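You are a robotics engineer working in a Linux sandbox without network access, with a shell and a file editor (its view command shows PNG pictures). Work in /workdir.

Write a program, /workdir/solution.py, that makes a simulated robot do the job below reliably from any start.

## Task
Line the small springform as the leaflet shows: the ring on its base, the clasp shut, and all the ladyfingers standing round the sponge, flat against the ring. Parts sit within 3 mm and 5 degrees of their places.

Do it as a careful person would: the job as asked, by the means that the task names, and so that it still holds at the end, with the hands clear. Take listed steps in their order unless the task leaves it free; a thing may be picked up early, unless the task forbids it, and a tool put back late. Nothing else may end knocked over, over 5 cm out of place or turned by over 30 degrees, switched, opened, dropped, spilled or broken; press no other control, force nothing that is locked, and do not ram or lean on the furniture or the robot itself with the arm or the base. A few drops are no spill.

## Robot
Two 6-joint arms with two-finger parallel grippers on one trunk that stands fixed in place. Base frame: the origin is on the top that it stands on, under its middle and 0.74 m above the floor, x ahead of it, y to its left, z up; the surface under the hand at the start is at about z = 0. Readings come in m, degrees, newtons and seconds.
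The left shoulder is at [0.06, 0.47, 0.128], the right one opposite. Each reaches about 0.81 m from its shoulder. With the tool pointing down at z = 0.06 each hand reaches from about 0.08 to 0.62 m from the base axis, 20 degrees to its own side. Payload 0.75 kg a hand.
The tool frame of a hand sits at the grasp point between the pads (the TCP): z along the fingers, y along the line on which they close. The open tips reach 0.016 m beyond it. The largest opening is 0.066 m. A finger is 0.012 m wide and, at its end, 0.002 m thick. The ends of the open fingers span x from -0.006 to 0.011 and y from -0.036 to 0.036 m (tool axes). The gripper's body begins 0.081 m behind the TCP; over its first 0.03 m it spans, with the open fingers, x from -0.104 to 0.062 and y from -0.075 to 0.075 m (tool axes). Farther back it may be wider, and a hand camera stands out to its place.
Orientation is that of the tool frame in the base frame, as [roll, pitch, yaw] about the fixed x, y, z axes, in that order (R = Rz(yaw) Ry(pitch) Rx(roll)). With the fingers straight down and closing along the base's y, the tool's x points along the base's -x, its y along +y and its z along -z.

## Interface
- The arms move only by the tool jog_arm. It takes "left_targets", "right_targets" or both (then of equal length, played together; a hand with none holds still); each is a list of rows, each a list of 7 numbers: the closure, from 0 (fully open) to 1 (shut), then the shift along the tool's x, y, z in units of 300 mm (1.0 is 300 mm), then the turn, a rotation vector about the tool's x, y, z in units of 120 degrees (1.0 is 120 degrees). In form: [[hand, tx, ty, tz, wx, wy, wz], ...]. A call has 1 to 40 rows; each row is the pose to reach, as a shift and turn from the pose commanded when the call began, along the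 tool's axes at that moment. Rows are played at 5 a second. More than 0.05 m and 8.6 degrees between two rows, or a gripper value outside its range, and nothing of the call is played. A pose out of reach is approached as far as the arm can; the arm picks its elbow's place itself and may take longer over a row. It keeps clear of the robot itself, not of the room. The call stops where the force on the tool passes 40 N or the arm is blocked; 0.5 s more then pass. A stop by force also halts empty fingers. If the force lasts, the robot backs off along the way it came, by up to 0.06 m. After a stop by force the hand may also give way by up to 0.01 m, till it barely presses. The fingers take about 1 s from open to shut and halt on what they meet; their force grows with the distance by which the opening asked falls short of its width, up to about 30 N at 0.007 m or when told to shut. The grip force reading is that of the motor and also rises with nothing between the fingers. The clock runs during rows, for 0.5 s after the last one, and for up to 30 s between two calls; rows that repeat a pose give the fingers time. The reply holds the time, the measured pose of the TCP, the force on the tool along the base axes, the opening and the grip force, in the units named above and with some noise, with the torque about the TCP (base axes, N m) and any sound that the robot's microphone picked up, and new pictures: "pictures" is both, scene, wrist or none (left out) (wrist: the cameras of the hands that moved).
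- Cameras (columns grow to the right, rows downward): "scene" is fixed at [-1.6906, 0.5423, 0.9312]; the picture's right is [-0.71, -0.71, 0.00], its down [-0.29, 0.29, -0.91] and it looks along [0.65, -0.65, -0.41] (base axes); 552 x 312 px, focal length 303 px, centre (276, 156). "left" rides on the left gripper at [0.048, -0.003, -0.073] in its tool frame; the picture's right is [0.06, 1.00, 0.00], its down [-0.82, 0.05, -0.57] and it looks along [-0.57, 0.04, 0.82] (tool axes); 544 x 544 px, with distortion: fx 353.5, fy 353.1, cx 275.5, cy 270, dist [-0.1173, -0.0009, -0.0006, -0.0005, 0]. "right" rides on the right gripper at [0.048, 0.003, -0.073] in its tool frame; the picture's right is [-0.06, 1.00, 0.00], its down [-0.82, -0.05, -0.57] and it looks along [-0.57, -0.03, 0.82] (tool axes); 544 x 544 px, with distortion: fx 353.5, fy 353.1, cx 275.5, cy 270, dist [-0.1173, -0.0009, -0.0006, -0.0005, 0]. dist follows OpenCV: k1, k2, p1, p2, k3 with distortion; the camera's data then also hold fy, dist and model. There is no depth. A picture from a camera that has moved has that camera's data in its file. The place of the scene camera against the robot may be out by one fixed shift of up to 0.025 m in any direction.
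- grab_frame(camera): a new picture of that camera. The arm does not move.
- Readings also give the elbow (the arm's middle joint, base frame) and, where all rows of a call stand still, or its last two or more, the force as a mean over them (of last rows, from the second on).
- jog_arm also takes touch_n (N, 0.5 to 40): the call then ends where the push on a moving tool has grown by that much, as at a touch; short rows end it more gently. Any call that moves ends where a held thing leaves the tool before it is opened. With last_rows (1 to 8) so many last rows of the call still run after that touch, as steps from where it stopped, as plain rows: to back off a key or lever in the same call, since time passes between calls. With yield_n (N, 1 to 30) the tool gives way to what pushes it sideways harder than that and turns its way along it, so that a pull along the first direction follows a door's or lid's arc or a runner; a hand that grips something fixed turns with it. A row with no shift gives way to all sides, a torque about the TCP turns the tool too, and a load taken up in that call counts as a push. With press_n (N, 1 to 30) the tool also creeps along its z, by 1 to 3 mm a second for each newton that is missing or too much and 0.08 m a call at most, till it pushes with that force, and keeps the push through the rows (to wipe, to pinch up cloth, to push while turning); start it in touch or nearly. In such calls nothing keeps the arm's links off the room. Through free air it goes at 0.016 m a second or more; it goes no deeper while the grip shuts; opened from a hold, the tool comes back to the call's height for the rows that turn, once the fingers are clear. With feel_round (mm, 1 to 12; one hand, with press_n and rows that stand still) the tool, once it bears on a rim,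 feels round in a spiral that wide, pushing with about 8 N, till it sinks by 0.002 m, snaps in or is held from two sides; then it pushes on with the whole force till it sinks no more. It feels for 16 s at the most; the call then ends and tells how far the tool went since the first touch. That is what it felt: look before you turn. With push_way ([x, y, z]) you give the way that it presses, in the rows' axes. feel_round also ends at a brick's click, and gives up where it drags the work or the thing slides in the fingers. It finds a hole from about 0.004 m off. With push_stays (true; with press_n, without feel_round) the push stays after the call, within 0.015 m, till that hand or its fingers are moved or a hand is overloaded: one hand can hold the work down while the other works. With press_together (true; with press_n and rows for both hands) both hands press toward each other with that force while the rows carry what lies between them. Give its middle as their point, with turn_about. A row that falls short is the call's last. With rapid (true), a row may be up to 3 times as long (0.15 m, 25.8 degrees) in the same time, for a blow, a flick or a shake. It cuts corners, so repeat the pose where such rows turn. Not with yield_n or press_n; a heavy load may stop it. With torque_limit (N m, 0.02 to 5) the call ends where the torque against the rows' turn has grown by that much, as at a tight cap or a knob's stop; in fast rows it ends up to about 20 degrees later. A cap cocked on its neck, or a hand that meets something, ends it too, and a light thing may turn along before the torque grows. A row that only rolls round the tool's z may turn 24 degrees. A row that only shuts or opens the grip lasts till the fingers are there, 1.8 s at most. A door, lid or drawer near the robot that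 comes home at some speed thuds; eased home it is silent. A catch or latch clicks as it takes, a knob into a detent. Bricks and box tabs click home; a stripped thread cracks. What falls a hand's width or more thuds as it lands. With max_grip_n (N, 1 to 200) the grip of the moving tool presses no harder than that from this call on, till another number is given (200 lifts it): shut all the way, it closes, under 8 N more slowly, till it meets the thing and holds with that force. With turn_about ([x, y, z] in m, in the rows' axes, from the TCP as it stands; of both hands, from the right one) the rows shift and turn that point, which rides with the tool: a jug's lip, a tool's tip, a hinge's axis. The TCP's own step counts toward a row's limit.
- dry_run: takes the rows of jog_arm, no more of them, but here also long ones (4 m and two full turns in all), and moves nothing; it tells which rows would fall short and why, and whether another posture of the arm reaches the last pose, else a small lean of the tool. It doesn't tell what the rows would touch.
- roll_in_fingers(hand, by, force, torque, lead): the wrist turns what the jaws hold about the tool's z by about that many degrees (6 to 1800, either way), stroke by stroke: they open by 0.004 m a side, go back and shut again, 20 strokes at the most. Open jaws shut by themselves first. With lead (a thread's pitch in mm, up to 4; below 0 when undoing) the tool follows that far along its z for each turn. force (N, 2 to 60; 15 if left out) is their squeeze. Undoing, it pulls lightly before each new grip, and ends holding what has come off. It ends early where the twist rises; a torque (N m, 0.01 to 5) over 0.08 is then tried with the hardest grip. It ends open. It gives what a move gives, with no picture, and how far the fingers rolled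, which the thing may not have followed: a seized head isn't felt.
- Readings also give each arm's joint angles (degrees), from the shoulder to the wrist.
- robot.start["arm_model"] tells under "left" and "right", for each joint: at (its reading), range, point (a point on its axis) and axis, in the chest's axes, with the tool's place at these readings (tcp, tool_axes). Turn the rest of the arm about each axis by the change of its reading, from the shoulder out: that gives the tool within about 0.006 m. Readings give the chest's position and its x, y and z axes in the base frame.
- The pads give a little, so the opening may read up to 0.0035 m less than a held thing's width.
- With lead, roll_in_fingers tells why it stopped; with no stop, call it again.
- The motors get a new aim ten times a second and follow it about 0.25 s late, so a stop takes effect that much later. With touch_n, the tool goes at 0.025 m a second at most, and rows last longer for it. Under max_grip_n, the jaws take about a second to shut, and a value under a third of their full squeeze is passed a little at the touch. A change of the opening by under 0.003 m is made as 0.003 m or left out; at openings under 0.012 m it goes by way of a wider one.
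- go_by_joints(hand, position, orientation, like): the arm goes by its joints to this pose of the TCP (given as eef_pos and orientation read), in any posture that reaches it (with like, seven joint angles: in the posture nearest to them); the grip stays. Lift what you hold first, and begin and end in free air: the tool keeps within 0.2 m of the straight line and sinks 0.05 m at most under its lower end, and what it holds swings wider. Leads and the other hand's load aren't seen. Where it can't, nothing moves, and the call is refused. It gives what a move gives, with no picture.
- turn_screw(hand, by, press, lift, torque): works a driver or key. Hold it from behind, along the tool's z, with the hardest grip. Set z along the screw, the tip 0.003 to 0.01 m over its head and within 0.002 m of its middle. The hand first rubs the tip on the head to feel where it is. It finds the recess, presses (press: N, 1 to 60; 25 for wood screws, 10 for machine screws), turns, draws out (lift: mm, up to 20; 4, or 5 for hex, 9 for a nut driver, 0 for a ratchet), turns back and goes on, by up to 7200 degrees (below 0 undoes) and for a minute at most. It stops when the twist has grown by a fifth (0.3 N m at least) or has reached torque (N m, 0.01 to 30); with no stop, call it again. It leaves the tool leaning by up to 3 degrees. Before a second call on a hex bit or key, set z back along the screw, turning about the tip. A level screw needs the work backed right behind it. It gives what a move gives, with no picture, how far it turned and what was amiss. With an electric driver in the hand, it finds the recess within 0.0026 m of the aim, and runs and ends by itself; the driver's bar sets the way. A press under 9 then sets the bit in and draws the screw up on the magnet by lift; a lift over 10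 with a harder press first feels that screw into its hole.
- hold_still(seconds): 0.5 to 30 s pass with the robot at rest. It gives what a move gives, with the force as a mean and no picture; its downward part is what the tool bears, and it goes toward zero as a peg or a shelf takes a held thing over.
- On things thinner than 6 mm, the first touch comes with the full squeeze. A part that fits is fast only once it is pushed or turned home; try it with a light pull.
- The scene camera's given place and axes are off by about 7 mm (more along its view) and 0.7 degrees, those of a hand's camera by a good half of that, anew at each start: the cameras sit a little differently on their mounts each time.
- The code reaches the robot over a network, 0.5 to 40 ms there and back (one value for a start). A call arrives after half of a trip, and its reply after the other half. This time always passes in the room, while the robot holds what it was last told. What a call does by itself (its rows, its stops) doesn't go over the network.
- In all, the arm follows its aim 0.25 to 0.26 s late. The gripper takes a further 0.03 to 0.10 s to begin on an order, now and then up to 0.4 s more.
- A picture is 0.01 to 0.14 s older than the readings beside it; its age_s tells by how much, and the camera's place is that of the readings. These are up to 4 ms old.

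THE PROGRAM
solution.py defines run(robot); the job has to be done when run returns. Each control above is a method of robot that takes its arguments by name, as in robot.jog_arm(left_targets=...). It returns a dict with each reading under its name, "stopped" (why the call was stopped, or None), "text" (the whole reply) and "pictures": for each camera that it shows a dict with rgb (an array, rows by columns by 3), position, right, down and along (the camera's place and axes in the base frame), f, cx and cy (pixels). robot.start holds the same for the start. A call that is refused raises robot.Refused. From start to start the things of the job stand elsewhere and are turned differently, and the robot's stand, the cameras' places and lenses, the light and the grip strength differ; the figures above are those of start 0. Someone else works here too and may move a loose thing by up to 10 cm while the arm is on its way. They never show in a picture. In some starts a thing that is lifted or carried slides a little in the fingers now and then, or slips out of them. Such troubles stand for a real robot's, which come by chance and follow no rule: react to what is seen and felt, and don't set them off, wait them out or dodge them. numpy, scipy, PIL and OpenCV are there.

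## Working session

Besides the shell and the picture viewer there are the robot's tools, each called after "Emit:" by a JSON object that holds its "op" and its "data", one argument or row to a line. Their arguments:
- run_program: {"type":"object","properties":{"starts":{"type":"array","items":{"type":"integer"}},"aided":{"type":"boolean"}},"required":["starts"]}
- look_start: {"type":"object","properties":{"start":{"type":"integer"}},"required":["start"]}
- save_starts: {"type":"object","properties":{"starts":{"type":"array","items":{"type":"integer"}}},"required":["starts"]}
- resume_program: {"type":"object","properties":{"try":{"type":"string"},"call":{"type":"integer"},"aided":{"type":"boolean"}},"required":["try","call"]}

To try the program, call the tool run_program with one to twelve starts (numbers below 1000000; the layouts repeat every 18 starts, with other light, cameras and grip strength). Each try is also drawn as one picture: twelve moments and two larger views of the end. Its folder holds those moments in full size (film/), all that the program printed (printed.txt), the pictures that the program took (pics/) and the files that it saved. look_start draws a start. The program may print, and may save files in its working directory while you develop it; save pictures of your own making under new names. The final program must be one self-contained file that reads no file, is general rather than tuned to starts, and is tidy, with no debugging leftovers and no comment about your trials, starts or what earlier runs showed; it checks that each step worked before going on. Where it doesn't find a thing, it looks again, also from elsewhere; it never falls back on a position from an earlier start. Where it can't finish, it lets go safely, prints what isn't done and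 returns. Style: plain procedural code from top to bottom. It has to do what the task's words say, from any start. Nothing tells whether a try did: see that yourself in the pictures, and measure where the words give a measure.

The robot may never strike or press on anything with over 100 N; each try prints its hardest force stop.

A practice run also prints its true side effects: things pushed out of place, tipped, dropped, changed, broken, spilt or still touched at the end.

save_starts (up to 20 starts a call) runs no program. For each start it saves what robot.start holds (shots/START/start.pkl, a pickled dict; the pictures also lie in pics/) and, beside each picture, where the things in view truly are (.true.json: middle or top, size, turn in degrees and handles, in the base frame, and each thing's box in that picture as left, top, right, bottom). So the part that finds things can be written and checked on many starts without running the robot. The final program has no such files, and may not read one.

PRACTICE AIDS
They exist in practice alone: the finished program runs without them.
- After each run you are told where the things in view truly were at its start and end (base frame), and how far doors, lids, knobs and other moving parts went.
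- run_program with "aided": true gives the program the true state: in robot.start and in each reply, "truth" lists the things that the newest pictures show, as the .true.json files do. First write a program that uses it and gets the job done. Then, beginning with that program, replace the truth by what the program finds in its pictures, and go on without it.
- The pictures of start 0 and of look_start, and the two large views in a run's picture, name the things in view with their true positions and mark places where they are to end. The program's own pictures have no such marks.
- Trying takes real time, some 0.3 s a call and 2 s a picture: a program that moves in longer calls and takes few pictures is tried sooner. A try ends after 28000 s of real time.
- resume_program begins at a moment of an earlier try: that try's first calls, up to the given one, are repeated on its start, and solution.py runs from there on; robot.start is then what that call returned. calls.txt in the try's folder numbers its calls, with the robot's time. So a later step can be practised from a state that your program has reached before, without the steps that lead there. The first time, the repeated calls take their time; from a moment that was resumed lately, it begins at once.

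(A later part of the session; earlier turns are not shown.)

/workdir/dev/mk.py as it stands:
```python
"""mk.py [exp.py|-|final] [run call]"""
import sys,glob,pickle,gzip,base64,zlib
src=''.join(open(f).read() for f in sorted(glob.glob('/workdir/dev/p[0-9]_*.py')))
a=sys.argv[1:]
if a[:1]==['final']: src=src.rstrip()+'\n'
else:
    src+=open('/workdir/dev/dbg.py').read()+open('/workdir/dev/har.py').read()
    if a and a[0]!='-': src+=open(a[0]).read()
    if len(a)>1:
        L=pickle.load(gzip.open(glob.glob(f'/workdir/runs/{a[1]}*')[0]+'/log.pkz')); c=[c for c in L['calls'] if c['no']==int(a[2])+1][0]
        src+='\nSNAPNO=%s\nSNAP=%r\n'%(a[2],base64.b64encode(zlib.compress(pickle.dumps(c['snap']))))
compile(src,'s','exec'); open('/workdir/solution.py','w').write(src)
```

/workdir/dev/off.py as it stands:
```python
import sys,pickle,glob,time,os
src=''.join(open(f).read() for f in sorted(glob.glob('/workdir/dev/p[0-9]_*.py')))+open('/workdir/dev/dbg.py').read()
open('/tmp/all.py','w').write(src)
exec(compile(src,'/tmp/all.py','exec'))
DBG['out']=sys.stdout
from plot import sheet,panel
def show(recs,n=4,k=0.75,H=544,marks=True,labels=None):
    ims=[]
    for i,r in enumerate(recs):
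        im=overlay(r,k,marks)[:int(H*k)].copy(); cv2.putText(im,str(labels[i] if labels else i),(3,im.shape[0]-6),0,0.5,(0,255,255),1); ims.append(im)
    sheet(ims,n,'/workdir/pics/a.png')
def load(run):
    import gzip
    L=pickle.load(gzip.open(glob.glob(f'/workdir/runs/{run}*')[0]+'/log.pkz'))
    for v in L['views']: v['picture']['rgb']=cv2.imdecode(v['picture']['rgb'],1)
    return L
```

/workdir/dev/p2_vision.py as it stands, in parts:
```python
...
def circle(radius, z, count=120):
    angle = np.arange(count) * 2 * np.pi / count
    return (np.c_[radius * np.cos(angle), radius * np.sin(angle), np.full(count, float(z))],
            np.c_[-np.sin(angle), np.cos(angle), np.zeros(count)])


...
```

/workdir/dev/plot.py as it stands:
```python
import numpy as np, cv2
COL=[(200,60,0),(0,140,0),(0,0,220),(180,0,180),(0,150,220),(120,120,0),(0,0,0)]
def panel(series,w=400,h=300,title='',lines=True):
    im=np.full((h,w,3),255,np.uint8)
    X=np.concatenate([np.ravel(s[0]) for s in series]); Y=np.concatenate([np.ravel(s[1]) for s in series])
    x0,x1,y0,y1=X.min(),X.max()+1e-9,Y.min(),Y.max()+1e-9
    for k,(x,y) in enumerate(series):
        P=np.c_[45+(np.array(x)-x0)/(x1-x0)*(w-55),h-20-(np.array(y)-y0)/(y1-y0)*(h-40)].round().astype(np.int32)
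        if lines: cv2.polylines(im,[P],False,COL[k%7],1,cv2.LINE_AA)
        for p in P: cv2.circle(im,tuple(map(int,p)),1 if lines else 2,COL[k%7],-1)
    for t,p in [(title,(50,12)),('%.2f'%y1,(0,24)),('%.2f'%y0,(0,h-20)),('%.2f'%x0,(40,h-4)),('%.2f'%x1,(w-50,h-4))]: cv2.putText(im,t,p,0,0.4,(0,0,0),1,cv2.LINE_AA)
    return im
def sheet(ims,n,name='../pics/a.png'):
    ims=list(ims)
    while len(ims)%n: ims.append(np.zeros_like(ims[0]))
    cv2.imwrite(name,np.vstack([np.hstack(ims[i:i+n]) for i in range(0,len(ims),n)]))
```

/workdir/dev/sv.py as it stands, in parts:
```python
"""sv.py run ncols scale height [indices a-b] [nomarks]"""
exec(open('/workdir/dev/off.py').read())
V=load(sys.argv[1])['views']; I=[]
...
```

Emit:
{"op": "run_program", "data": {
  "starts": [0,1,2,3,5,10],
  "aided": true
}}

```text
start 0: the program ran to its end; ended at 35 s after 30 calls; force stops 0; side effects: none; picture: runs/012_start0/film.png
truly, at the start (base frame, m): small pan base middle [0.344, 0.09, 0.015], turned -75.0 degrees; small pan ring middle [0.309, 0.411, 0.026], turned -70.0 degrees; ladyfinger middle [0.356, -0.295, 0.052], turned -180.0 degrees; ladyfinger middle [0.356, -0.259, 0.052], turned -180.0 degrees; ladyfinger middle [0.356, -0.223, 0.052], turned -180.0 degrees; ladyfinger middle [0.356, -0.187, 0.052], turned -180.0 degrees; ladyfinger middle [0.356, -0.151, 0.052], turned -180.0 degrees; ladyfinger middle [0.356, -0.115, 0.052], turned -180.0 degrees; ladyfinger middle [0.3, -0.295, 0.052], turned -180.0 degrees; ladyfinger middle [0.3, -0.259, 0.052], turned -180.0 degrees; ladyfinger middle [0.3, -0.223, 0.052], turned -180.0 degrees; ladyfinger middle [0.3, -0.187, 0.052], turned -180.0 degrees; ladyfinger middle [0.3, -0.151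, 0.052], turned -180.0 degrees; ladyfinger middle [0.3, -0.115, 0.052], turned -180.0 degrees; striped tea towel middle [0.37, -0.43, 0.023], its own corners [[0.37, -0.462, 0.001], [0.48, -0.37, 0.009], [0.367, -0.375, 0.039], [0.214, -0.519, 0.001]], 21% lying open; springform leaflet middle [0.562, 0.089, 0.133], turned -90.0 degrees
truly, at the end (base frame, m): small pan base middle [0.344, 0.09, 0.015], turned -75.0 degrees; small pan ring middle [0.309, 0.411, 0.026], turned -70.0 degrees; ladyfinger middle [0.356, -0.295, 0.052], turned -180.0 degrees; ladyfinger middle [0.356, -0.259, 0.052], turned -180.0 degrees; ladyfinger middle [0.356, -0.223, 0.052], turned -180.0 degrees; ladyfinger middle [0.356, -0.187, 0.052], turned -180.0 degrees; ladyfinger middle [0.356, -0.151, 0.052], turned -180.0 degrees; ladyfinger middle [0.356, -0.115, 0.052], turned -180.0 degrees; ladyfinger middle [0.3, -0.295, 0.052], turned -180.0 degrees; ladyfinger middle [0.3, -0.259, 0.052], turned -180.0 degrees; ladyfinger middle [0.3, -0.223, 0.052], turned -180.0 degrees; ladyfinger middle [0.3, -0.187, 0.052], turned -180.0 degrees; ladyfinger middle [0.3, -0.151, 0.052], turned -180.0 degrees; ladyfinger middle [0.3, -0.115, 0.052], turned -180.0 degrees; small pan clasp middle [0.226, 0.366, 0.028], turned to 90.0 degrees (shut 0.0, open 90.0); striped tea towel middle [0.37, -0.43, 0.023], its own corners [[0.37, -0.462, 0.001], [0.48, -0.37, 0.009], [0.367, -0.375, 0.039], [0.214, -0.519, 0.001]], 21% lying open
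truly, parts that move: small pan clasp turns from 0 (shut) to 90 (open) degrees: 90 at the start, 90 to 90 on the way, 90 at the end

start 1: the program ran to its end; ended at 37 s after 26 calls; force stops 0; side effects: none; picture: runs/012_start1/film.png
truly, at the start (base frame, m): small pan base middle [0.268, -0.04, 0.015], turned -171.0 degrees; small pan ring middle [0.251, 0.347, 0.026], turned -60.0 degrees; ladyfinger middle [0.324, -0.356, 0.052], turned 169.0 degrees; ladyfinger middle [0.331, -0.321, 0.052], turned 169.0 degrees; ladyfinger middle [0.338, -0.285, 0.052], turned 169.0 degrees; ladyfinger middle [0.344, -0.25, 0.052], turned 169.0 degrees; ladyfinger middle [0.351, -0.215, 0.052], turned 169.0 degrees; ladyfinger middle [0.358, -0.179, 0.052], turned 169.0 degrees; ladyfinger middle [0.269, -0.346, 0.052], turned 169.0 degrees; ladyfinger middle [0.276, -0.31, 0.052], turned 169.0 degrees; ladyfinger middle [0.283, -0.275, 0.052], turned 169.0 degrees; ladyfinger middle [0.289, -0.24, 0.052], turned 169.0 degrees; ladyfinger middle [0.296, -0.204, 0.052], turned 169.0 degrees; ladyfinger middle [0.303, -0.169, 0.052], turned 169.0 degrees; striped tea towel middle [0.37, -0.48, 0.023], its own corners [[0.37, -0.512, 0.001], [0.48, -0.42, 0.009], [0.367, -0.425, 0.039], [0.214, -0.569, 0.001]], 21% lying open; biscuit rack middle [0.313, -0.263, 0.015], turned -101.0 degrees
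truly, at the end (base frame, m): small pan base middle [0.268, -0.04, 0.015], turned -171.0 degrees; small pan ring middle [0.251, 0.347, 0.026], turned -60.0 degrees; ladyfinger middle [0.324, -0.356, 0.052], turned 169.0 degrees; ladyfinger middle [0.331, -0.321, 0.052], turned 169.0 degrees; ladyfinger middle [0.338, -0.285, 0.052], turned 169.0 degrees; ladyfinger middle [0.344, -0.25, 0.052], turned 169.0 degrees; ladyfinger middle [0.351, -0.215, 0.052], turned 169.0 degrees; ladyfinger middle [0.358, -0.179, 0.052], turned 169.0 degrees; ladyfinger middle [0.269, -0.346, 0.052], turned 169.0 degrees; ladyfinger middle [0.276, -0.31, 0.052], turned 169.0 degrees; ladyfinger middle [0.283, -0.275, 0.052], turned 169.0 degrees; ladyfinger middle [0.289, -0.24, 0.052], turned 169.0 degrees; ladyfinger middle [0.296, -0.204, 0.052], turned 169.0 degrees; ladyfinger middle [0.303, -0.169, 0.052], turned 169.0 degrees; small pan clasp middle [0.177, 0.289, 0.028], turned to 90.0 degrees (shut 0.0, open 90.0); striped tea towel middle [0.37, -0.48, 0.023], its own corners [[0.37, -0.512, 0.001], [0.48, -0.42, 0.009], [0.367, -0.425, 0.039], [0.214, -0.569, 0.001]], 21% lying open
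truly, parts that move: small pan clasp turns from 0 (shut) to 90 (open) degrees: 90 at the start, 90 to 90 on the way, 90 at the end

start 2: the program ran to its end; ended at 145 s after 107 calls; force stops 0; side effects: none; picture: runs/012_start2/film.png
truly, at the start (base frame, m): small pan base middle [0.329, 0.025, 0.015], turned 135.0 degrees; small pan ring middle [0.371, 0.248, 0.026], turned -91.0 degrees; ladyfinger middle [0.407, -0.296, 0.052], turned -167.0 degrees; ladyfinger middle [0.399, -0.261, 0.052], turned -167.0 degrees; ladyfinger middle [0.391, -0.226, 0.052], turned -167.0 degrees; ladyfinger middle [0.383, -0.191, 0.052], turned -167.0 degrees; ladyfinger middle [0.375, -0.156, 0.052], turned -167.0 degrees; ladyfinger middle [0.368, -0.121, 0.052], turned -167.0 degrees; ladyfinger middle [0.352, -0.309, 0.052], turned -167.0 degrees; ladyfinger middle [0.344, -0.273, 0.052], turned -167.0 degrees; ladyfinger middle [0.336, -0.238, 0.052], turned -167.0 degrees; ladyfinger middle [0.329, -0.203, 0.052], turned -167.0 degrees; ladyfinger middle [0.321, -0.168, 0.052], turned -167.0 degrees; ladyfinger middle [0.313, -0.133, 0.052], turned -167.0 degrees; striped tea towel middle [0.37, -0.43, 0.023], its own corners [[0.37, -0.462, 0.001], [0.48, -0.37, 0.009], [0.367, -0.375, 0.039], [0.214, -0.519, 0.001]], 21% lying open; springform leaflet middle [0.586, 0.119, 0.133], turned -86.0 degrees
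truly, at the end (base frame, m): small pan base middle [0.174, -0.072, 0.015], turned 143.0 degrees; small pan ring middle [0.173, -0.073, 0.029], turned -126.0 degrees; ladyfinger middle [0.375, -0.156, 0.052], turned -167.0 degrees; ladyfinger middle [0.368, -0.121, 0.052], turned -167.0 degrees; ladyfinger middle [0.352, -0.309, 0.052], turned -167.0 degrees; ladyfinger middle [0.329, -0.203, 0.052], turned -167.0 degrees; ladyfinger middle [0.321, -0.168, 0.052], turned -167.0 degrees; ladyfinger middle [0.313, -0.133, 0.052], turned -167.0 degrees; small pan clasp middle [0.124, -0.021, 0.031], turned to 0.0 degrees (shut 0.0, open 90.0); biscuit rack middle [0.36, -0.215, 0.015], turned -77.0 degrees; striped tea towel middle [0.37, -0.43, 0.023], its own corners [[0.37, -0.462, 0.001], [0.48, -0.37, 0.009], [0.367, -0.375, 0.039], [0.214, -0.519, 0.001]], 21% lying open; cream bakery box right lid wing middle [0.195, -0.062, -0.308], turned to 0.0 degrees (shut 90.0, open 0.0)
truly, parts that move: small pan clasp turns from 0 (shut) to 90 (open) degrees: 90 at the start, -0 to 90 on the way, 0 at the end; cream bakery box right lid wing turns from 90 (shut) to 0 (open) degrees: 0 at the start, 0 to 0 on the way, 0 at the end

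start 3: the program ran to its end; ended at 133 s after 99 calls; force stops 0; side effects: none; picture: runs/012_start3/film.png
truly, at the start (base frame, m): small pan base middle [0.336, 0.051, 0.015], turned 41.0 degrees; small pan ring middle [0.41, 0.354, 0.026], turned -72.0 degrees; ladyfinger middle [0.355, -0.304, 0.052], turned -178.0 degrees; ladyfinger middle [0.353, -0.268, 0.052], turned -178.0 degrees; ladyfinger middle [0.352, -0.232, 0.052], turned -178.0 degrees; ladyfinger middle [0.35, -0.196, 0.052], turned -178.0 degrees; ladyfinger middle [0.349, -0.16, 0.052], turned -178.0 degrees; ladyfinger middle [0.347, -0.124, 0.052], turned -178.0 degrees; ladyfinger middle [0.299, -0.306, 0.052], turned -178.0 degrees; ladyfinger middle [0.297, -0.27, 0.052], turned -178.0 degrees; ladyfinger middle [0.296, -0.234, 0.052], turned -178.0 degrees; ladyfinger middle [0.294, -0.198, 0.052], turned -178.0 degrees; ladyfinger middle [0.293, -0.162, 0.052], turned -178.0 degrees; ladyfinger middle [0.291, -0.126, 0.052], turned -178.0 degrees; striped tea towel middle [0.37, -0.43, 0.023], its own corners [[0.37, -0.462, 0.001], [0.48, -0.37, 0.009], [0.367, -0.375, 0.039], [0.214, -0.519, 0.001]], 21% lying open; biscuit rack middle [0.323, -0.215, 0.015], turned -88.0 degrees
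truly, at the end (base frame, m): small pan base middle [0.346, 0.053, 0.015], turned 47.0 degrees; small pan ring middle [0.346, 0.054, 0.029], turned -143.0 degrees; ladyfinger middle [0.352, -0.232, 0.052], turned -178.0 degrees; ladyfinger middle [0.35, -0.196, 0.052], turned -178.0 degrees; ladyfinger middle [0.349, -0.16, 0.052], turned -178.0 degrees; ladyfinger middle [0.347, -0.124, 0.052], turned -178.0 degrees; ladyfinger middle [0.299, -0.306, 0.052], turned -178.0 degrees; ladyfinger middle [0.297, -0.27, 0.052], turned -178.0 degrees; ladyfinger middle [0.296, -0.234, 0.052], turned -178.0 degrees; ladyfinger middle [0.294, -0.198, 0.052], turned -178.0 degrees; ladyfinger middle [0.293, -0.162, 0.052], turned -178.0 degrees; ladyfinger middle [0.291, -0.126, 0.052], turned -178.0 degrees; small pan clasp middle [0.314, 0.117, 0.031], turned to 0.0 degrees (shut 0.0, open 90.0); striped tea towel middle [0.37, -0.43, 0.023], its own corners [[0.37, -0.462, 0.001], [0.48, -0.37, 0.009], [0.367, -0.375, 0.039], [0.214, -0.519, 0.001]], 21% lying open; springform leaflet middle [0.574, -0.019, 0.133], turned -94.0 degrees; biscuit rack middle [0.323, -0.215, 0.015], turned -88.0 degrees
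truly, parts that move: small pan clasp turns from 0 (shut) to 90 (open) degrees: 90 at the start, -0 to 90 on the way, 0 at the end

start 5: the program ran to its end; ended at 59 s after 53 calls; force stops 0; side effects: pan ring is still touched; picture: runs/012_start5/film.png
truly, at the start (base frame, m): small pan base middle [0.262, -0.031, 0.015], turned 37.0 degrees; small pan ring middle [0.25, 0.295, 0.026], turned -135.0 degrees; ladyfinger middle [0.337, -0.394, 0.052], turned 171.0 degrees; ladyfinger middle [0.342, -0.358, 0.052], turned 171.0 degrees; ladyfinger middle [0.348, -0.322, 0.052], turned 171.0 degrees; ladyfinger middle [0.353, -0.287, 0.052], turned 171.0 degrees; ladyfinger middle [0.359, -0.251, 0.052], turned 171.0 degrees; ladyfinger middle [0.364, -0.216, 0.052], turned 171.0 degrees; ladyfinger middle [0.281, -0.385, 0.052], turned 171.0 degrees; ladyfinger middle [0.287, -0.349, 0.052], turned 171.0 degrees; ladyfinger middle [0.292, -0.314, 0.052], turned 171.0 degrees; ladyfinger middle [0.298, -0.278, 0.052], turned 171.0 degrees; ladyfinger middle [0.303, -0.243, 0.052], turned 171.0 degrees; ladyfinger middle [0.309, -0.207, 0.052], turned 171.0 degrees; biscuit rack middle [0.323, -0.3, 0.015], turned -99.0 degrees; striped tea towel middle [0.37, -0.53, 0.023], its own corners [[0.37, -0.562, 0.001], [0.48, -0.47, 0.009], [0.367, -0.475, 0.039], [0.214, -0.619, 0.001]], 21% lying open
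truly, at the end (base frame, m): small pan base middle [0.262, -0.031, 0.015], turned 37.0 degrees; small pan ring middle [0.161, 0.056, 0.202], turned 173.0 degrees; ladyfinger middle [0.337, -0.394, 0.052], turned 171.0 degrees; ladyfinger middle [0.342, -0.358, 0.052], turned 171.0 degrees; ladyfinger middle [0.348, -0.322, 0.052], turned 171.0 degrees; ladyfinger middle [0.353, -0.287, 0.052], turned 171.0 degrees; ladyfinger middle [0.359, -0.251, 0.052], turned 171.0 degrees; ladyfinger middle [0.364, -0.216, 0.052], turned 171.0 degrees; ladyfinger middle [0.281, -0.385, 0.052], turned 171.0 degrees; ladyfinger middle [0.287, -0.349, 0.052], turned 171.0 degrees; ladyfinger middle [0.292, -0.314, 0.052], turned 171.0 degrees; ladyfinger middle [0.298, -0.278, 0.052], turned 171.0 degrees; ladyfinger middle [0.303, -0.243, 0.052], turned 171.0 degrees; ladyfinger middle [0.309, -0.207, 0.052], turned 171.0 degrees; biscuit rack middle [0.323, -0.3, 0.015], turned -99.0 degrees; striped tea towel middle [0.37, -0.53, 0.023], its own corners [[0.37, -0.562, 0.001], [0.48, -0.47, 0.009], [0.367, -0.475, 0.039], [0.214, -0.619, 0.001]], 21% lying open
truly, parts that move: small pan clasp turns from 0 (shut) to 90 (open) degrees: 90 at the start, 90 to 90 on the way, 90 at the end

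start 10: the program ran to its end; ended at 123 s after 96 calls; force stops 0; side effects: none; picture: runs/012_start10/film.png
truly, at the start (base frame, m): small pan base middle [0.33, 0.039, 0.015], turned 64.0 degrees; small pan ring middle [0.36, 0.333, 0.026], turned -45.0 degrees; ladyfinger middle [0.374, -0.298, 0.052], turned -171.0 degrees; ladyfinger middle [0.368, -0.263, 0.052], turned -171.0 degrees; ladyfinger middle [0.363, -0.227, 0.052], turned -171.0 degrees; ladyfinger middle [0.357, -0.192, 0.052], turned -171.0 degrees; ladyfinger middle [0.352, -0.156, 0.052], turned -171.0 degrees; ladyfinger middle [0.346, -0.121, 0.052], turned -171.0 degrees; ladyfinger middle [0.319, -0.307, 0.052], turned -171.0 degrees; ladyfinger middle [0.313, -0.272, 0.052], turned -171.0 degrees; ladyfinger middle [0.307, -0.236, 0.052], turned -171.0 degrees; ladyfinger middle [0.302, -0.2, 0.052], turned -171.0 degrees; ladyfinger middle [0.296, -0.165, 0.052], turned -171.0 degrees; ladyfinger middle [0.291, -0.129, 0.052], turned -171.0 degrees; biscuit rack middle [0.332, -0.214, 0.015], turned -81.0 degrees; striped tea towel middle [0.37, -0.43, 0.023], its own corners [[0.37, -0.462, 0.001], [0.48, -0.37, 0.009], [0.367, -0.375, 0.039], [0.214, -0.519, 0.001]], 21% lying open
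truly, at the end (base frame, m): small pan base middle [0.204, -0.085, 0.015], turned 68.0 degrees; small pan ring middle [0.203, -0.086, 0.029], turned -129.0 degrees; ladyfinger middle [0.383, -0.308, 0.052], turned -165.0 degrees; ladyfinger middle [0.374, -0.273, 0.052], turned -165.0 degrees; ladyfinger middle [0.365, -0.238, 0.052], turned -165.0 degrees; ladyfinger middle [0.347, -0.168, 0.052], turned -166.0 degrees; ladyfinger middle [0.339, -0.133, 0.052], turned -166.0 degrees; ladyfinger middle [0.32, -0.287, 0.052], turned -165.0 degrees; ladyfinger middle [0.311, -0.252, 0.052], turned -165.0 degrees; ladyfinger middle [0.302, -0.218, 0.052], turned -165.0 degrees; ladyfinger middle [0.293, -0.183, 0.052], turned -166.0 degrees; ladyfinger middle [0.285, -0.147, 0.052], turned -166.0 degrees; small pan clasp middle [0.157, -0.031, 0.031], turned to 0.0 degrees (shut 0.0, open 90.0); biscuit rack middle [0.334, -0.228, 0.015], turned -75.0 degrees; springform leaflet middle [0.598, 0.053, 0.133], turned -90.0 degrees; striped tea towel middle [0.37, -0.43, 0.023], its own corners [[0.37, -0.462, 0.001], [0.48, -0.37, 0.009], [0.367, -0.375, 0.039], [0.214, -0.519, 0.001]], 21% lying open
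truly, parts that move: small pan clasp turns from 0 (shut) to 90 (open) degrees: 90 at the start, -0 to 90 on the way, 0 at the end
~~^^^^^^^^^^^^^^^^^^^^^
  File "solution.py", line 769, in find
    if find_in(look_at(robot, hand, (x, y, 0), 330), name, (x, y), 180):
               ~~~~~~~^^^^^^^^^^^^^^^^^^^^^^^^^^^^^
  File "solution.py", line 762, in look_at
    travel(robot, hand, viewpoint(hand, np.array(point, float), distance, yaw))
                        ~~~~~~~~~^^^^^^^^^^^^^^^^^^^^^^^^^^^^^^^^^^^^^^^^^^^^^
  File "solution.py", line 755, in viewpoint
    raise Trouble("the %s camera cannot be brought over %s" % (hand, np.round(point)))
<run_path>.Trouble: the right camera cannot be brought over [300. 270.   0.]
```

```bash
cd /workdir/dev; for d in ../runs/012*; do echo $d; grep  "FAIL\|!!\|TROUBLE\|TRUTH\|Error\|Trouble" $d/say.txt | cut -c1-130 | head -24; done
```

```text
../runs/012_start0
[c13 v7 t14]   fit ring FAIL n56 q0.54 chi8 d0.0 (305.9 408.0 -0.0 yaw -68.9 lean 0.0) 
[c13 v7 t14] TROUBLE the ring has been moved
[c14 v7 t16]    TRUTH base [344, 90, 15] y-75 0; ring [309, 411, 26] y-70 0; clasp [226, 366, 28] y0 90.0;
[c21 v10 t24]   fit ring FAIL n88 q0.57 chi3 d0.0 (306.8 409.5 -0.0 yaw -68.3 lean 0.0) 
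[c21 v10 t24] TROUBLE the ring has been moved
[c22 v10 t25]    TRUTH base [344, 90, 15] y-75 0; ring [309, 411, 26] y-70 0; clasp [226, 366, 28] y0 90.0;
[c29 v13 t34]   fit ring FAIL n85 q0.59 chi3 d0.0 (306.9 410.9 0.0 yaw -67.7 lean 0.0) 
[c29 v13 t34] TROUBLE the ring has been moved
[c30 v13 t35]    TRUTH base [344, 90, 15] y-75 0; ring [309, 411, 26] y-70 0; clasp [226, 366, 28] y0 90.0;
../runs/012_start1
[c9 v5 t12]   fit ring FAIL n79 q0.57 chi16 d0.0 (248.6 359.2 -0.0 yaw -57.0 lean 0.0) 
[c9 v5 t12] TROUBLE the ring has been moved
[c10 v5 t14]    TRUTH base [268, -40, 15] y-171 0; ring [251, 347, 26] y-60 0; clasp [177, 289, 28] y0 90.0;
[c17 v8 t24]   fit ring FAIL n87 q0.52 chi7 d0.0 (250.2 357.5 -0.1 yaw -56.1 lean 0.0) 
[c17 v8 t24] TROUBLE the ring has been moved
[c18 v8 t25]    TRUTH base [268, -40, 15] y-171 0; ring [251, 347, 26] y-60 0; clasp [177, 289, 28] y0 90.0;
[c25 v11 t35]   fit ring FAIL n86 q0.58 chi7 d0.0 (251.2 357.5 -0.1 yaw -55.8 lean 0.0) 
[c25 v11 t35] TROUBLE the ring has been moved
[c26 v11 t37]    TRUTH base [268, -40, 15] y-171 0; ring [251, 347, 26] y-60 0; clasp [177, 289, 28] y0 90.0;
../runs/012_start10
[c6 v4 t8]   fit lever FAIL n30 q0.43 chi7 d0.0 (12.0 -68.5 28.0 yaw -92.0 lean 0.0) ring
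[c39 v18 t47]    TRUTH base [330, 39, 15] y64 0; ring [330, 38, 29] y-116 0; clasp [240, 67, 31] y0 90.0;
[c62 v24 t73] !! None ['heard: click']
[c65 v25 t76]   fit ring FAIL n42 q0.52 chi10 d0.0 (0.9 0.1 3.0 yaw -115.4 lean 0.1) base
[c65 v25 t76]    TRUTH base [341, 39, 15] y70 0; ring [340, 39, 29] y-129 0; clasp [295, 94, 31] y0 0.0;
[c67 v26 t78]   fit rack FAIL n144 q0.28 chi1 d0.0 (372.0 -144.0 0.0 yaw -141.0 lean 0.0) 
[c69 v27 t82]   fit rack FAIL n77 q0.79 chi56 d0.0 (379.1 -226.7 -0.0 yaw -81.4 lean 0.0) 
[c69 v27 t82] TROUBLE the rack has been moved
[c70 v27 t84]    TRUTH base [341, 39, 15] y70 0; ring [340, 39, 29] y-129 0; clasp [295, 94, 31] y0 0.0;
[c90 v31 t116]    TRUTH base [204, -85, 15] y68 0; ring [203, -86, 29] y-129 0;
[c92 v32 t119]   fit base FAIL n128 q0.19 chi16 d0.0 (210.9 -82.5 -0.1 yaw -21.1 lean 0.0) 
[c92 v32 t119]   fit ring FAIL n117 q0.39 chi6 d0.0 (-2.5 -0.9 3.0 yaw -105.7 lean 0.1) base
[c92 v32 t119]   fit base FAIL n130 q0.95 chi71 d0.0 (234.9 -66.5 0.0 yaw 0.0 lean 0.0) 
[c92 v32 t119]   fit base FAIL n131 q0.10 chi4 d0.0 (226.9 -92.5 0.0 yaw 0.0 lean 0.0) 
[c92 v32 t119]   fit base FAIL n126 q0.51 chi1 d0.0 (240.9 -50.5 0.0 yaw 0.0 lean 0.0) 
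[c94 v33 t121]   fit base FAIL n129 q0.80 chi67 d0.0 (244.9 -66.5 0.0 yaw 0.0 lean 0.0) 
[c94 v33 t121]   fit base FAIL n74 q0.11 chi0 d0.0 (350.9 -120.5 0.0 yaw 0.0 lean 0.0) 
[c94 v33 t121]   fit base FAIL n132 q0.05 chi2 d0.0 (234.9 -92.5 0.0 yaw 0.0 lean 0.0) 
[c96 v34 t123]   fit base FAIL n114 q0.11 chi2 d0.0 (360.0 -58.0 0.0 yaw 0.0 lean 0.0) 
    raise Trouble("the %s camera cannot be brought over %s" % (hand, np.round(point)))
<run_path>.Trouble: the right camera cannot be brought over [300. 270.   0.]
../runs/012_start2
[c34 v16 t36]    TRUTH base [329, 25, 15] y134 0; ring [329, 25, 29] y-119 0; clasp [241, 58, 31] y0 90.0;
[c36 v17 t37]   fit lever FAIL n30 q0.47 chi9 d0.0 (12.0 -68.5 28.0 yaw -94.0 lean 0.0) ring
[c59 v23 t68] !! None ['heard: click']
[c62 v24 t72]   fit base FAIL n112 q0.21 chi5 d0.0 (332.2 29.4 -0.1 yaw 3.6 lean 0.0) 
[c62 v24 t72]   fit ring FAIL n46 q0.43 chi2 d0.0 (1.1 -0.1 3.6 yaw -144.9 lean 0.1) base
[c62 v24 t72] TROUBLE the clasp was not found
[c63 v24 t74]    TRUTH base [342, 27, 15] y142 0; ring [341, 27, 29] y-133 0; clasp [299, 84, 31] y0 0.0;
[c65 v25 t77]   fit ring FAIL n116 q0.99 chi47 d0.0 (1.1 -0.1 3.6 yaw -144.9 lean 0.1) base
[c74 v28 t90]   fit ring FAIL n44 q0.30 chi4 d0.0 (-0.9 -0.4 3.7 yaw -136.0 lean 0.1) base
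[c74 v28 t90]    TRUTH base [350, 28, 15] y146 0; ring [350, 29, 29] y-125 0; clasp [300, 79, 31] y0 0.0;
[c82 v31 t103]   fit lever FAIL n30 q0.50 chi0 d0.0 (12.0 -68.5 28.0 yaw -178.0 lean 0.0) ring
[c101 v35 t135]    TRUTH base [174, -72, 15] y143 0; ring [173, -73, 29] y-126 0;
[c103 v36 t139]    TRUTH base [174, -72, 15] y143 0; ring [173, -73, 29] y-126 0; clasp [124, -21, 31] y0 0.0;
[c105 v37 t142]   fit lever FAIL n23 q0.30 chi0 d0.0 (12.0 -68.5 28.0 yaw -172.0 lean 0.0) ring
[c107 v38 t145]   fit lever FAIL n30 q0.53 chi1 d0.0 (12.0 -68.5 28.0 yaw -176.0 lean 0.0) ring
../runs/012_start3
[c34 v16 t38]    TRUTH base [336, 51, 15] y41 0; ring [335, 51, 29] y-114 0; clasp [245, 77, 31] y0 90.0;
[c51 v20 t58]   fit ring FAIL n35 q0.49 chi1 d0.0 (-0.8 -0.0 3.5 yaw -101.3 lean 0.1) base
[c51 v20 t58] TROUBLE the lever did not swing over
[c52 v20 t59]    TRUTH base [336, 51, 15] y41 0; ring [337, 51, 29] y-146 0; clasp [291, 126, 31] y0 47.7;
[c54 v21 t62]   fit lever FAIL n30 q0.50 chi0 d0.0 (12.0 -68.5 28.0 yaw -134.0 lean 0.0) ring
[c77 v27 t92] !! None ['heard: click']
[c80 v28 t96]    TRUTH base [346, 53, 15] y47 0; ring [346, 54, 29] y-143 0; clasp [314, 117, 31] y0 0.0;
[c82 v29 t99]   fit rack FAIL n98 q0.56 chi0 d0.0 (316.0 -214.0 0.0 yaw -87.0 lean 0.0) 
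[c82 v29 t99]   fit rack FAIL n100 q0.24 chi0 d0.0 (316.0 -230.0 0.0 yaw -87.0 lean 0.0) 
[c82 v29 t99]   fit rack FAIL n103 q0.50 chi1 d0.0 (320.0 -258.0 0.0 yaw -87.0 lean 0.0) 
[c84 v30 t102]   fit rack FAIL n98 q0.45 chi0 d0.0 (386.0 -172.0 0.0 yaw -177.0 lean 0.0) 
[c84 v30 t102]   fit rack FAIL n93 q0.57 chi9 d0.0 (366.0 -174.0 0.0 yaw -177.0 lean 0.0) 
[c84 v30 t102]   fit rack FAIL n75 q0.21 chi1 d0.0 (314.0 -164.0 0.0 yaw -84.0 lean 0.0) 
[c86 v31 t107]   fit rack FAIL n96 q0.35 chi1 d0.0 (322.0 -284.0 0.0 yaw -81.0 lean 0.0) 
[c86 v31 t107]   fit rack FAIL n97 q0.37 chi1 d0.0 (326.0 -300.0 0.0 yaw -84.0 lean 0.0) 
[c86 v31 t107]   fit rack FAIL n143 q0.20 chi2 d0.0 (358.0 -428.0 0.0 yaw -168.0 lean 0.0) 
[c86 v31 t107] TROUBLE the rack was not found
[c87 v31 t110]    TRUTH base [346, 53, 15] y47 0; ring [346, 54, 29] y-143 0; clasp [314, 117, 31] y0 0.0;
[c89 v32 t112]   fit rack FAIL n98 q0.55 chi0 d0.0 (314.0 -214.0 0.0 yaw -87.0 lean 0.0) 
[c89 v32 t112]   fit rack FAIL n103 q0.35 chi2 d0.0 (316.0 -230.0 0.0 yaw -87.0 lean 0.0) 
[c89 v32 t112]   fit rack FAIL n101 q0.42 chi0 d0.0 (320.0 -258.0 0.0 yaw -87.0 lean 0.0) 
[c91 v33 t116]   fit rack FAIL n99 q0.45 chi0 d0.0 (384.0 -172.0 0.0 yaw -177.0 lean 0.0) 
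[c91 v33 t116]   fit rack FAIL n102 q0.57 chi2 d0.0 (318.0 -116.0 0.0 yaw -90.0 lean 0.0) 
[c91 v33 t116]   fit rack FAIL n98 q0.56 chi0 d0.0 (366.0 -174.0 0.0 yaw -177.0 lean 0.0) 
../runs/012_start5
[c26 v13 t30]   fit base FAIL n43 q0.53 chi2 d0.0 (263.5 -23.1 -0.0 yaw 0.0 lean 0.0) 
[c29 v14 t35] TROUBLE the base has been moved
[c29 v14 t35]    TRUTH base [262, -31, 15] y37 0; ring [159, 54, 202] y174 18;
[c38 v19 t42]   fit base FAIL n42 q0.45 chi0 d0.0 (264.2 -23.3 -0.0 yaw -0.0 lean 0.0) 
[c41 v20 t47] TROUBLE the base has been moved
[c41 v20 t47]    TRUTH base [262, -31, 15] y37 0; ring [158, 55, 204] y173 18;
[c50 v25 t54]   fit base FAIL n42 q0.43 chi0 d0.0 (264.3 -23.3 -0.0 yaw -0.0 lean 0.0) 
[c53 v26 t59] TROUBLE the base has been moved
[c53 v26 t59]    TRUTH base [262, -31, 15] y37 0; ring [161, 56, 202] y173 18;
```

```bash
cd /workdir/dev; cat > sm.py <<'E'
"""sm.py ncols scale height run:i,j,a-b ... [nomarks] [gamma]"""
exec(open('/workdir/dev/off.py').read())
R=[];lab=[]
for a in sys.argv[4:]:
    if ':' not in a: continue
    run,ids=a.split(':'); V=load(run.replace('.','_start')+'/../'+run.replace('.','_start') if 0 else run)['views']
    for x in ids.split(','):
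        x=list(map(int,x.split('-')))
        for i in range(x[0],min(x[-1]+1,len(V))):
            if 'gamma' in sys.argv: V[i]['picture']['rgb']=(255*(V[i]['picture']['rgb']/255)**0.6).astype(np.uint8)
            R.append(V[i]); lab.append(f'{run}:{i}')
show(R,int(sys.argv[1]),float(sys.argv[2]),int(sys.argv[3]),'nomarks' not in sys.argv,lab)
E
python3 - <<'E'
s=open('off.py').read()
s=s.replace("glob.glob(f'/workdir/runs/{run}*')[0]","rundir(run)")
s+='''def rundir(run): return '/workdir/runs/'+run.replace('.','_start') if '.' in run else glob.glob(f'/workdir/runs/{run}*')[0]
def runs(*pre): return [os.path.basename(d).replace('_start','.') for p in pre for d in (sorted(glob.glob(f'/workdir/runs/{p}*')) if '.' not in p else [rundir(p)]) if os.path.exists(d+'/log.pkz')]
'''
open('off.py','w').write(s)
s=open('mk.py').read()
s=s.replace("glob.glob(f'/workdir/runs/{a[1]}*')[0]","glob.glob('/workdir/runs/'+(a[1].replace('.','_start') if '.' in a[1] else a[1]+'*'))[0]")
open('mk.py','w').write(s)
E
python3 sm.py 4 0.85 320 012.0:7,10 012.1:5 012.10:4,25,26,27,32 012.2:17,24,31,37,38 012.3:20,21,29 012.5:13 012.2:36 012.10:22,23
```

```text
(no output)
```

View /workdir/pics/a.png

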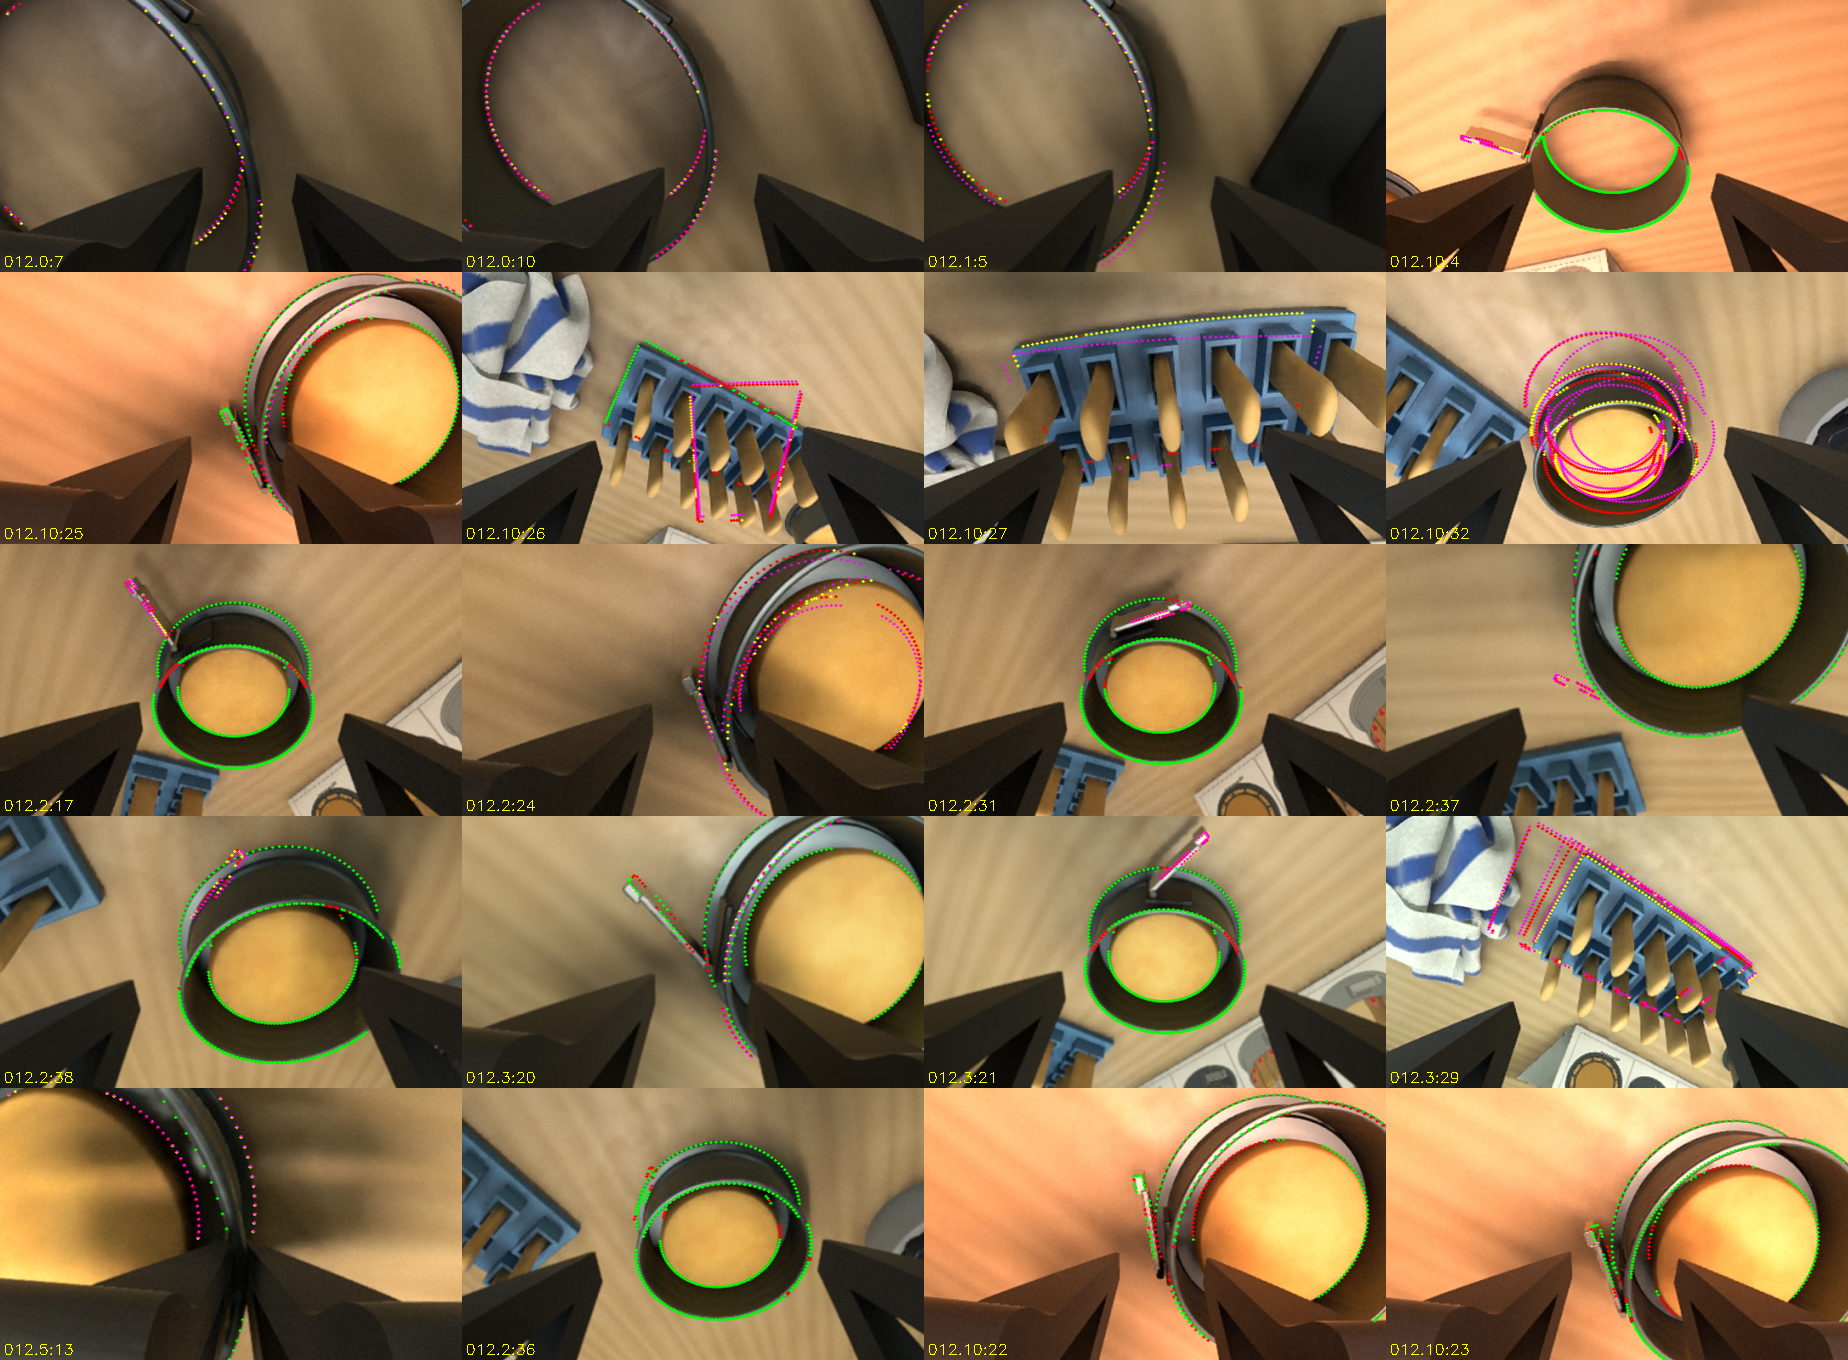

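```bash
cd /workdir/dev; cat > v4.py <<'E'
exec(open('off.py').read())
ims=[]
for run in runs('011','012'):
    L=load(run)
    for i,r in enumerate(L['views']):
        f=[f for f in r['fits'] if f['name']=='lever' and 'p' in f]
        if not f: continue
        c=f[0]['p'].mean(0); s=max(np.ptp(f[0]['p'],axis=0).max()*0.8,30); k=100/s
        M=np.array([[k,0,100-k*c[0]],[0,k,100-k*c[1]]]); im=cv2.warpAffine(r['picture']['rgb'][:,:,::-1],M,(200,200),flags=cv2.INTER_CUBIC)
        for p,g in zip(f[0]['p'],f[0]['good']): cv2.circle(im,tuple(int(x) for x in M@np.r_[p,1]),1,(0,255,0) if g else (0,0,255),-1)
        cv2.putText(im,f'{run}:{i}',(3,195),0,0.45,(0,255,255)); ims.append(im)
sheet(ims,9)
E
python3 v4.py
```

```text
(no output)
```

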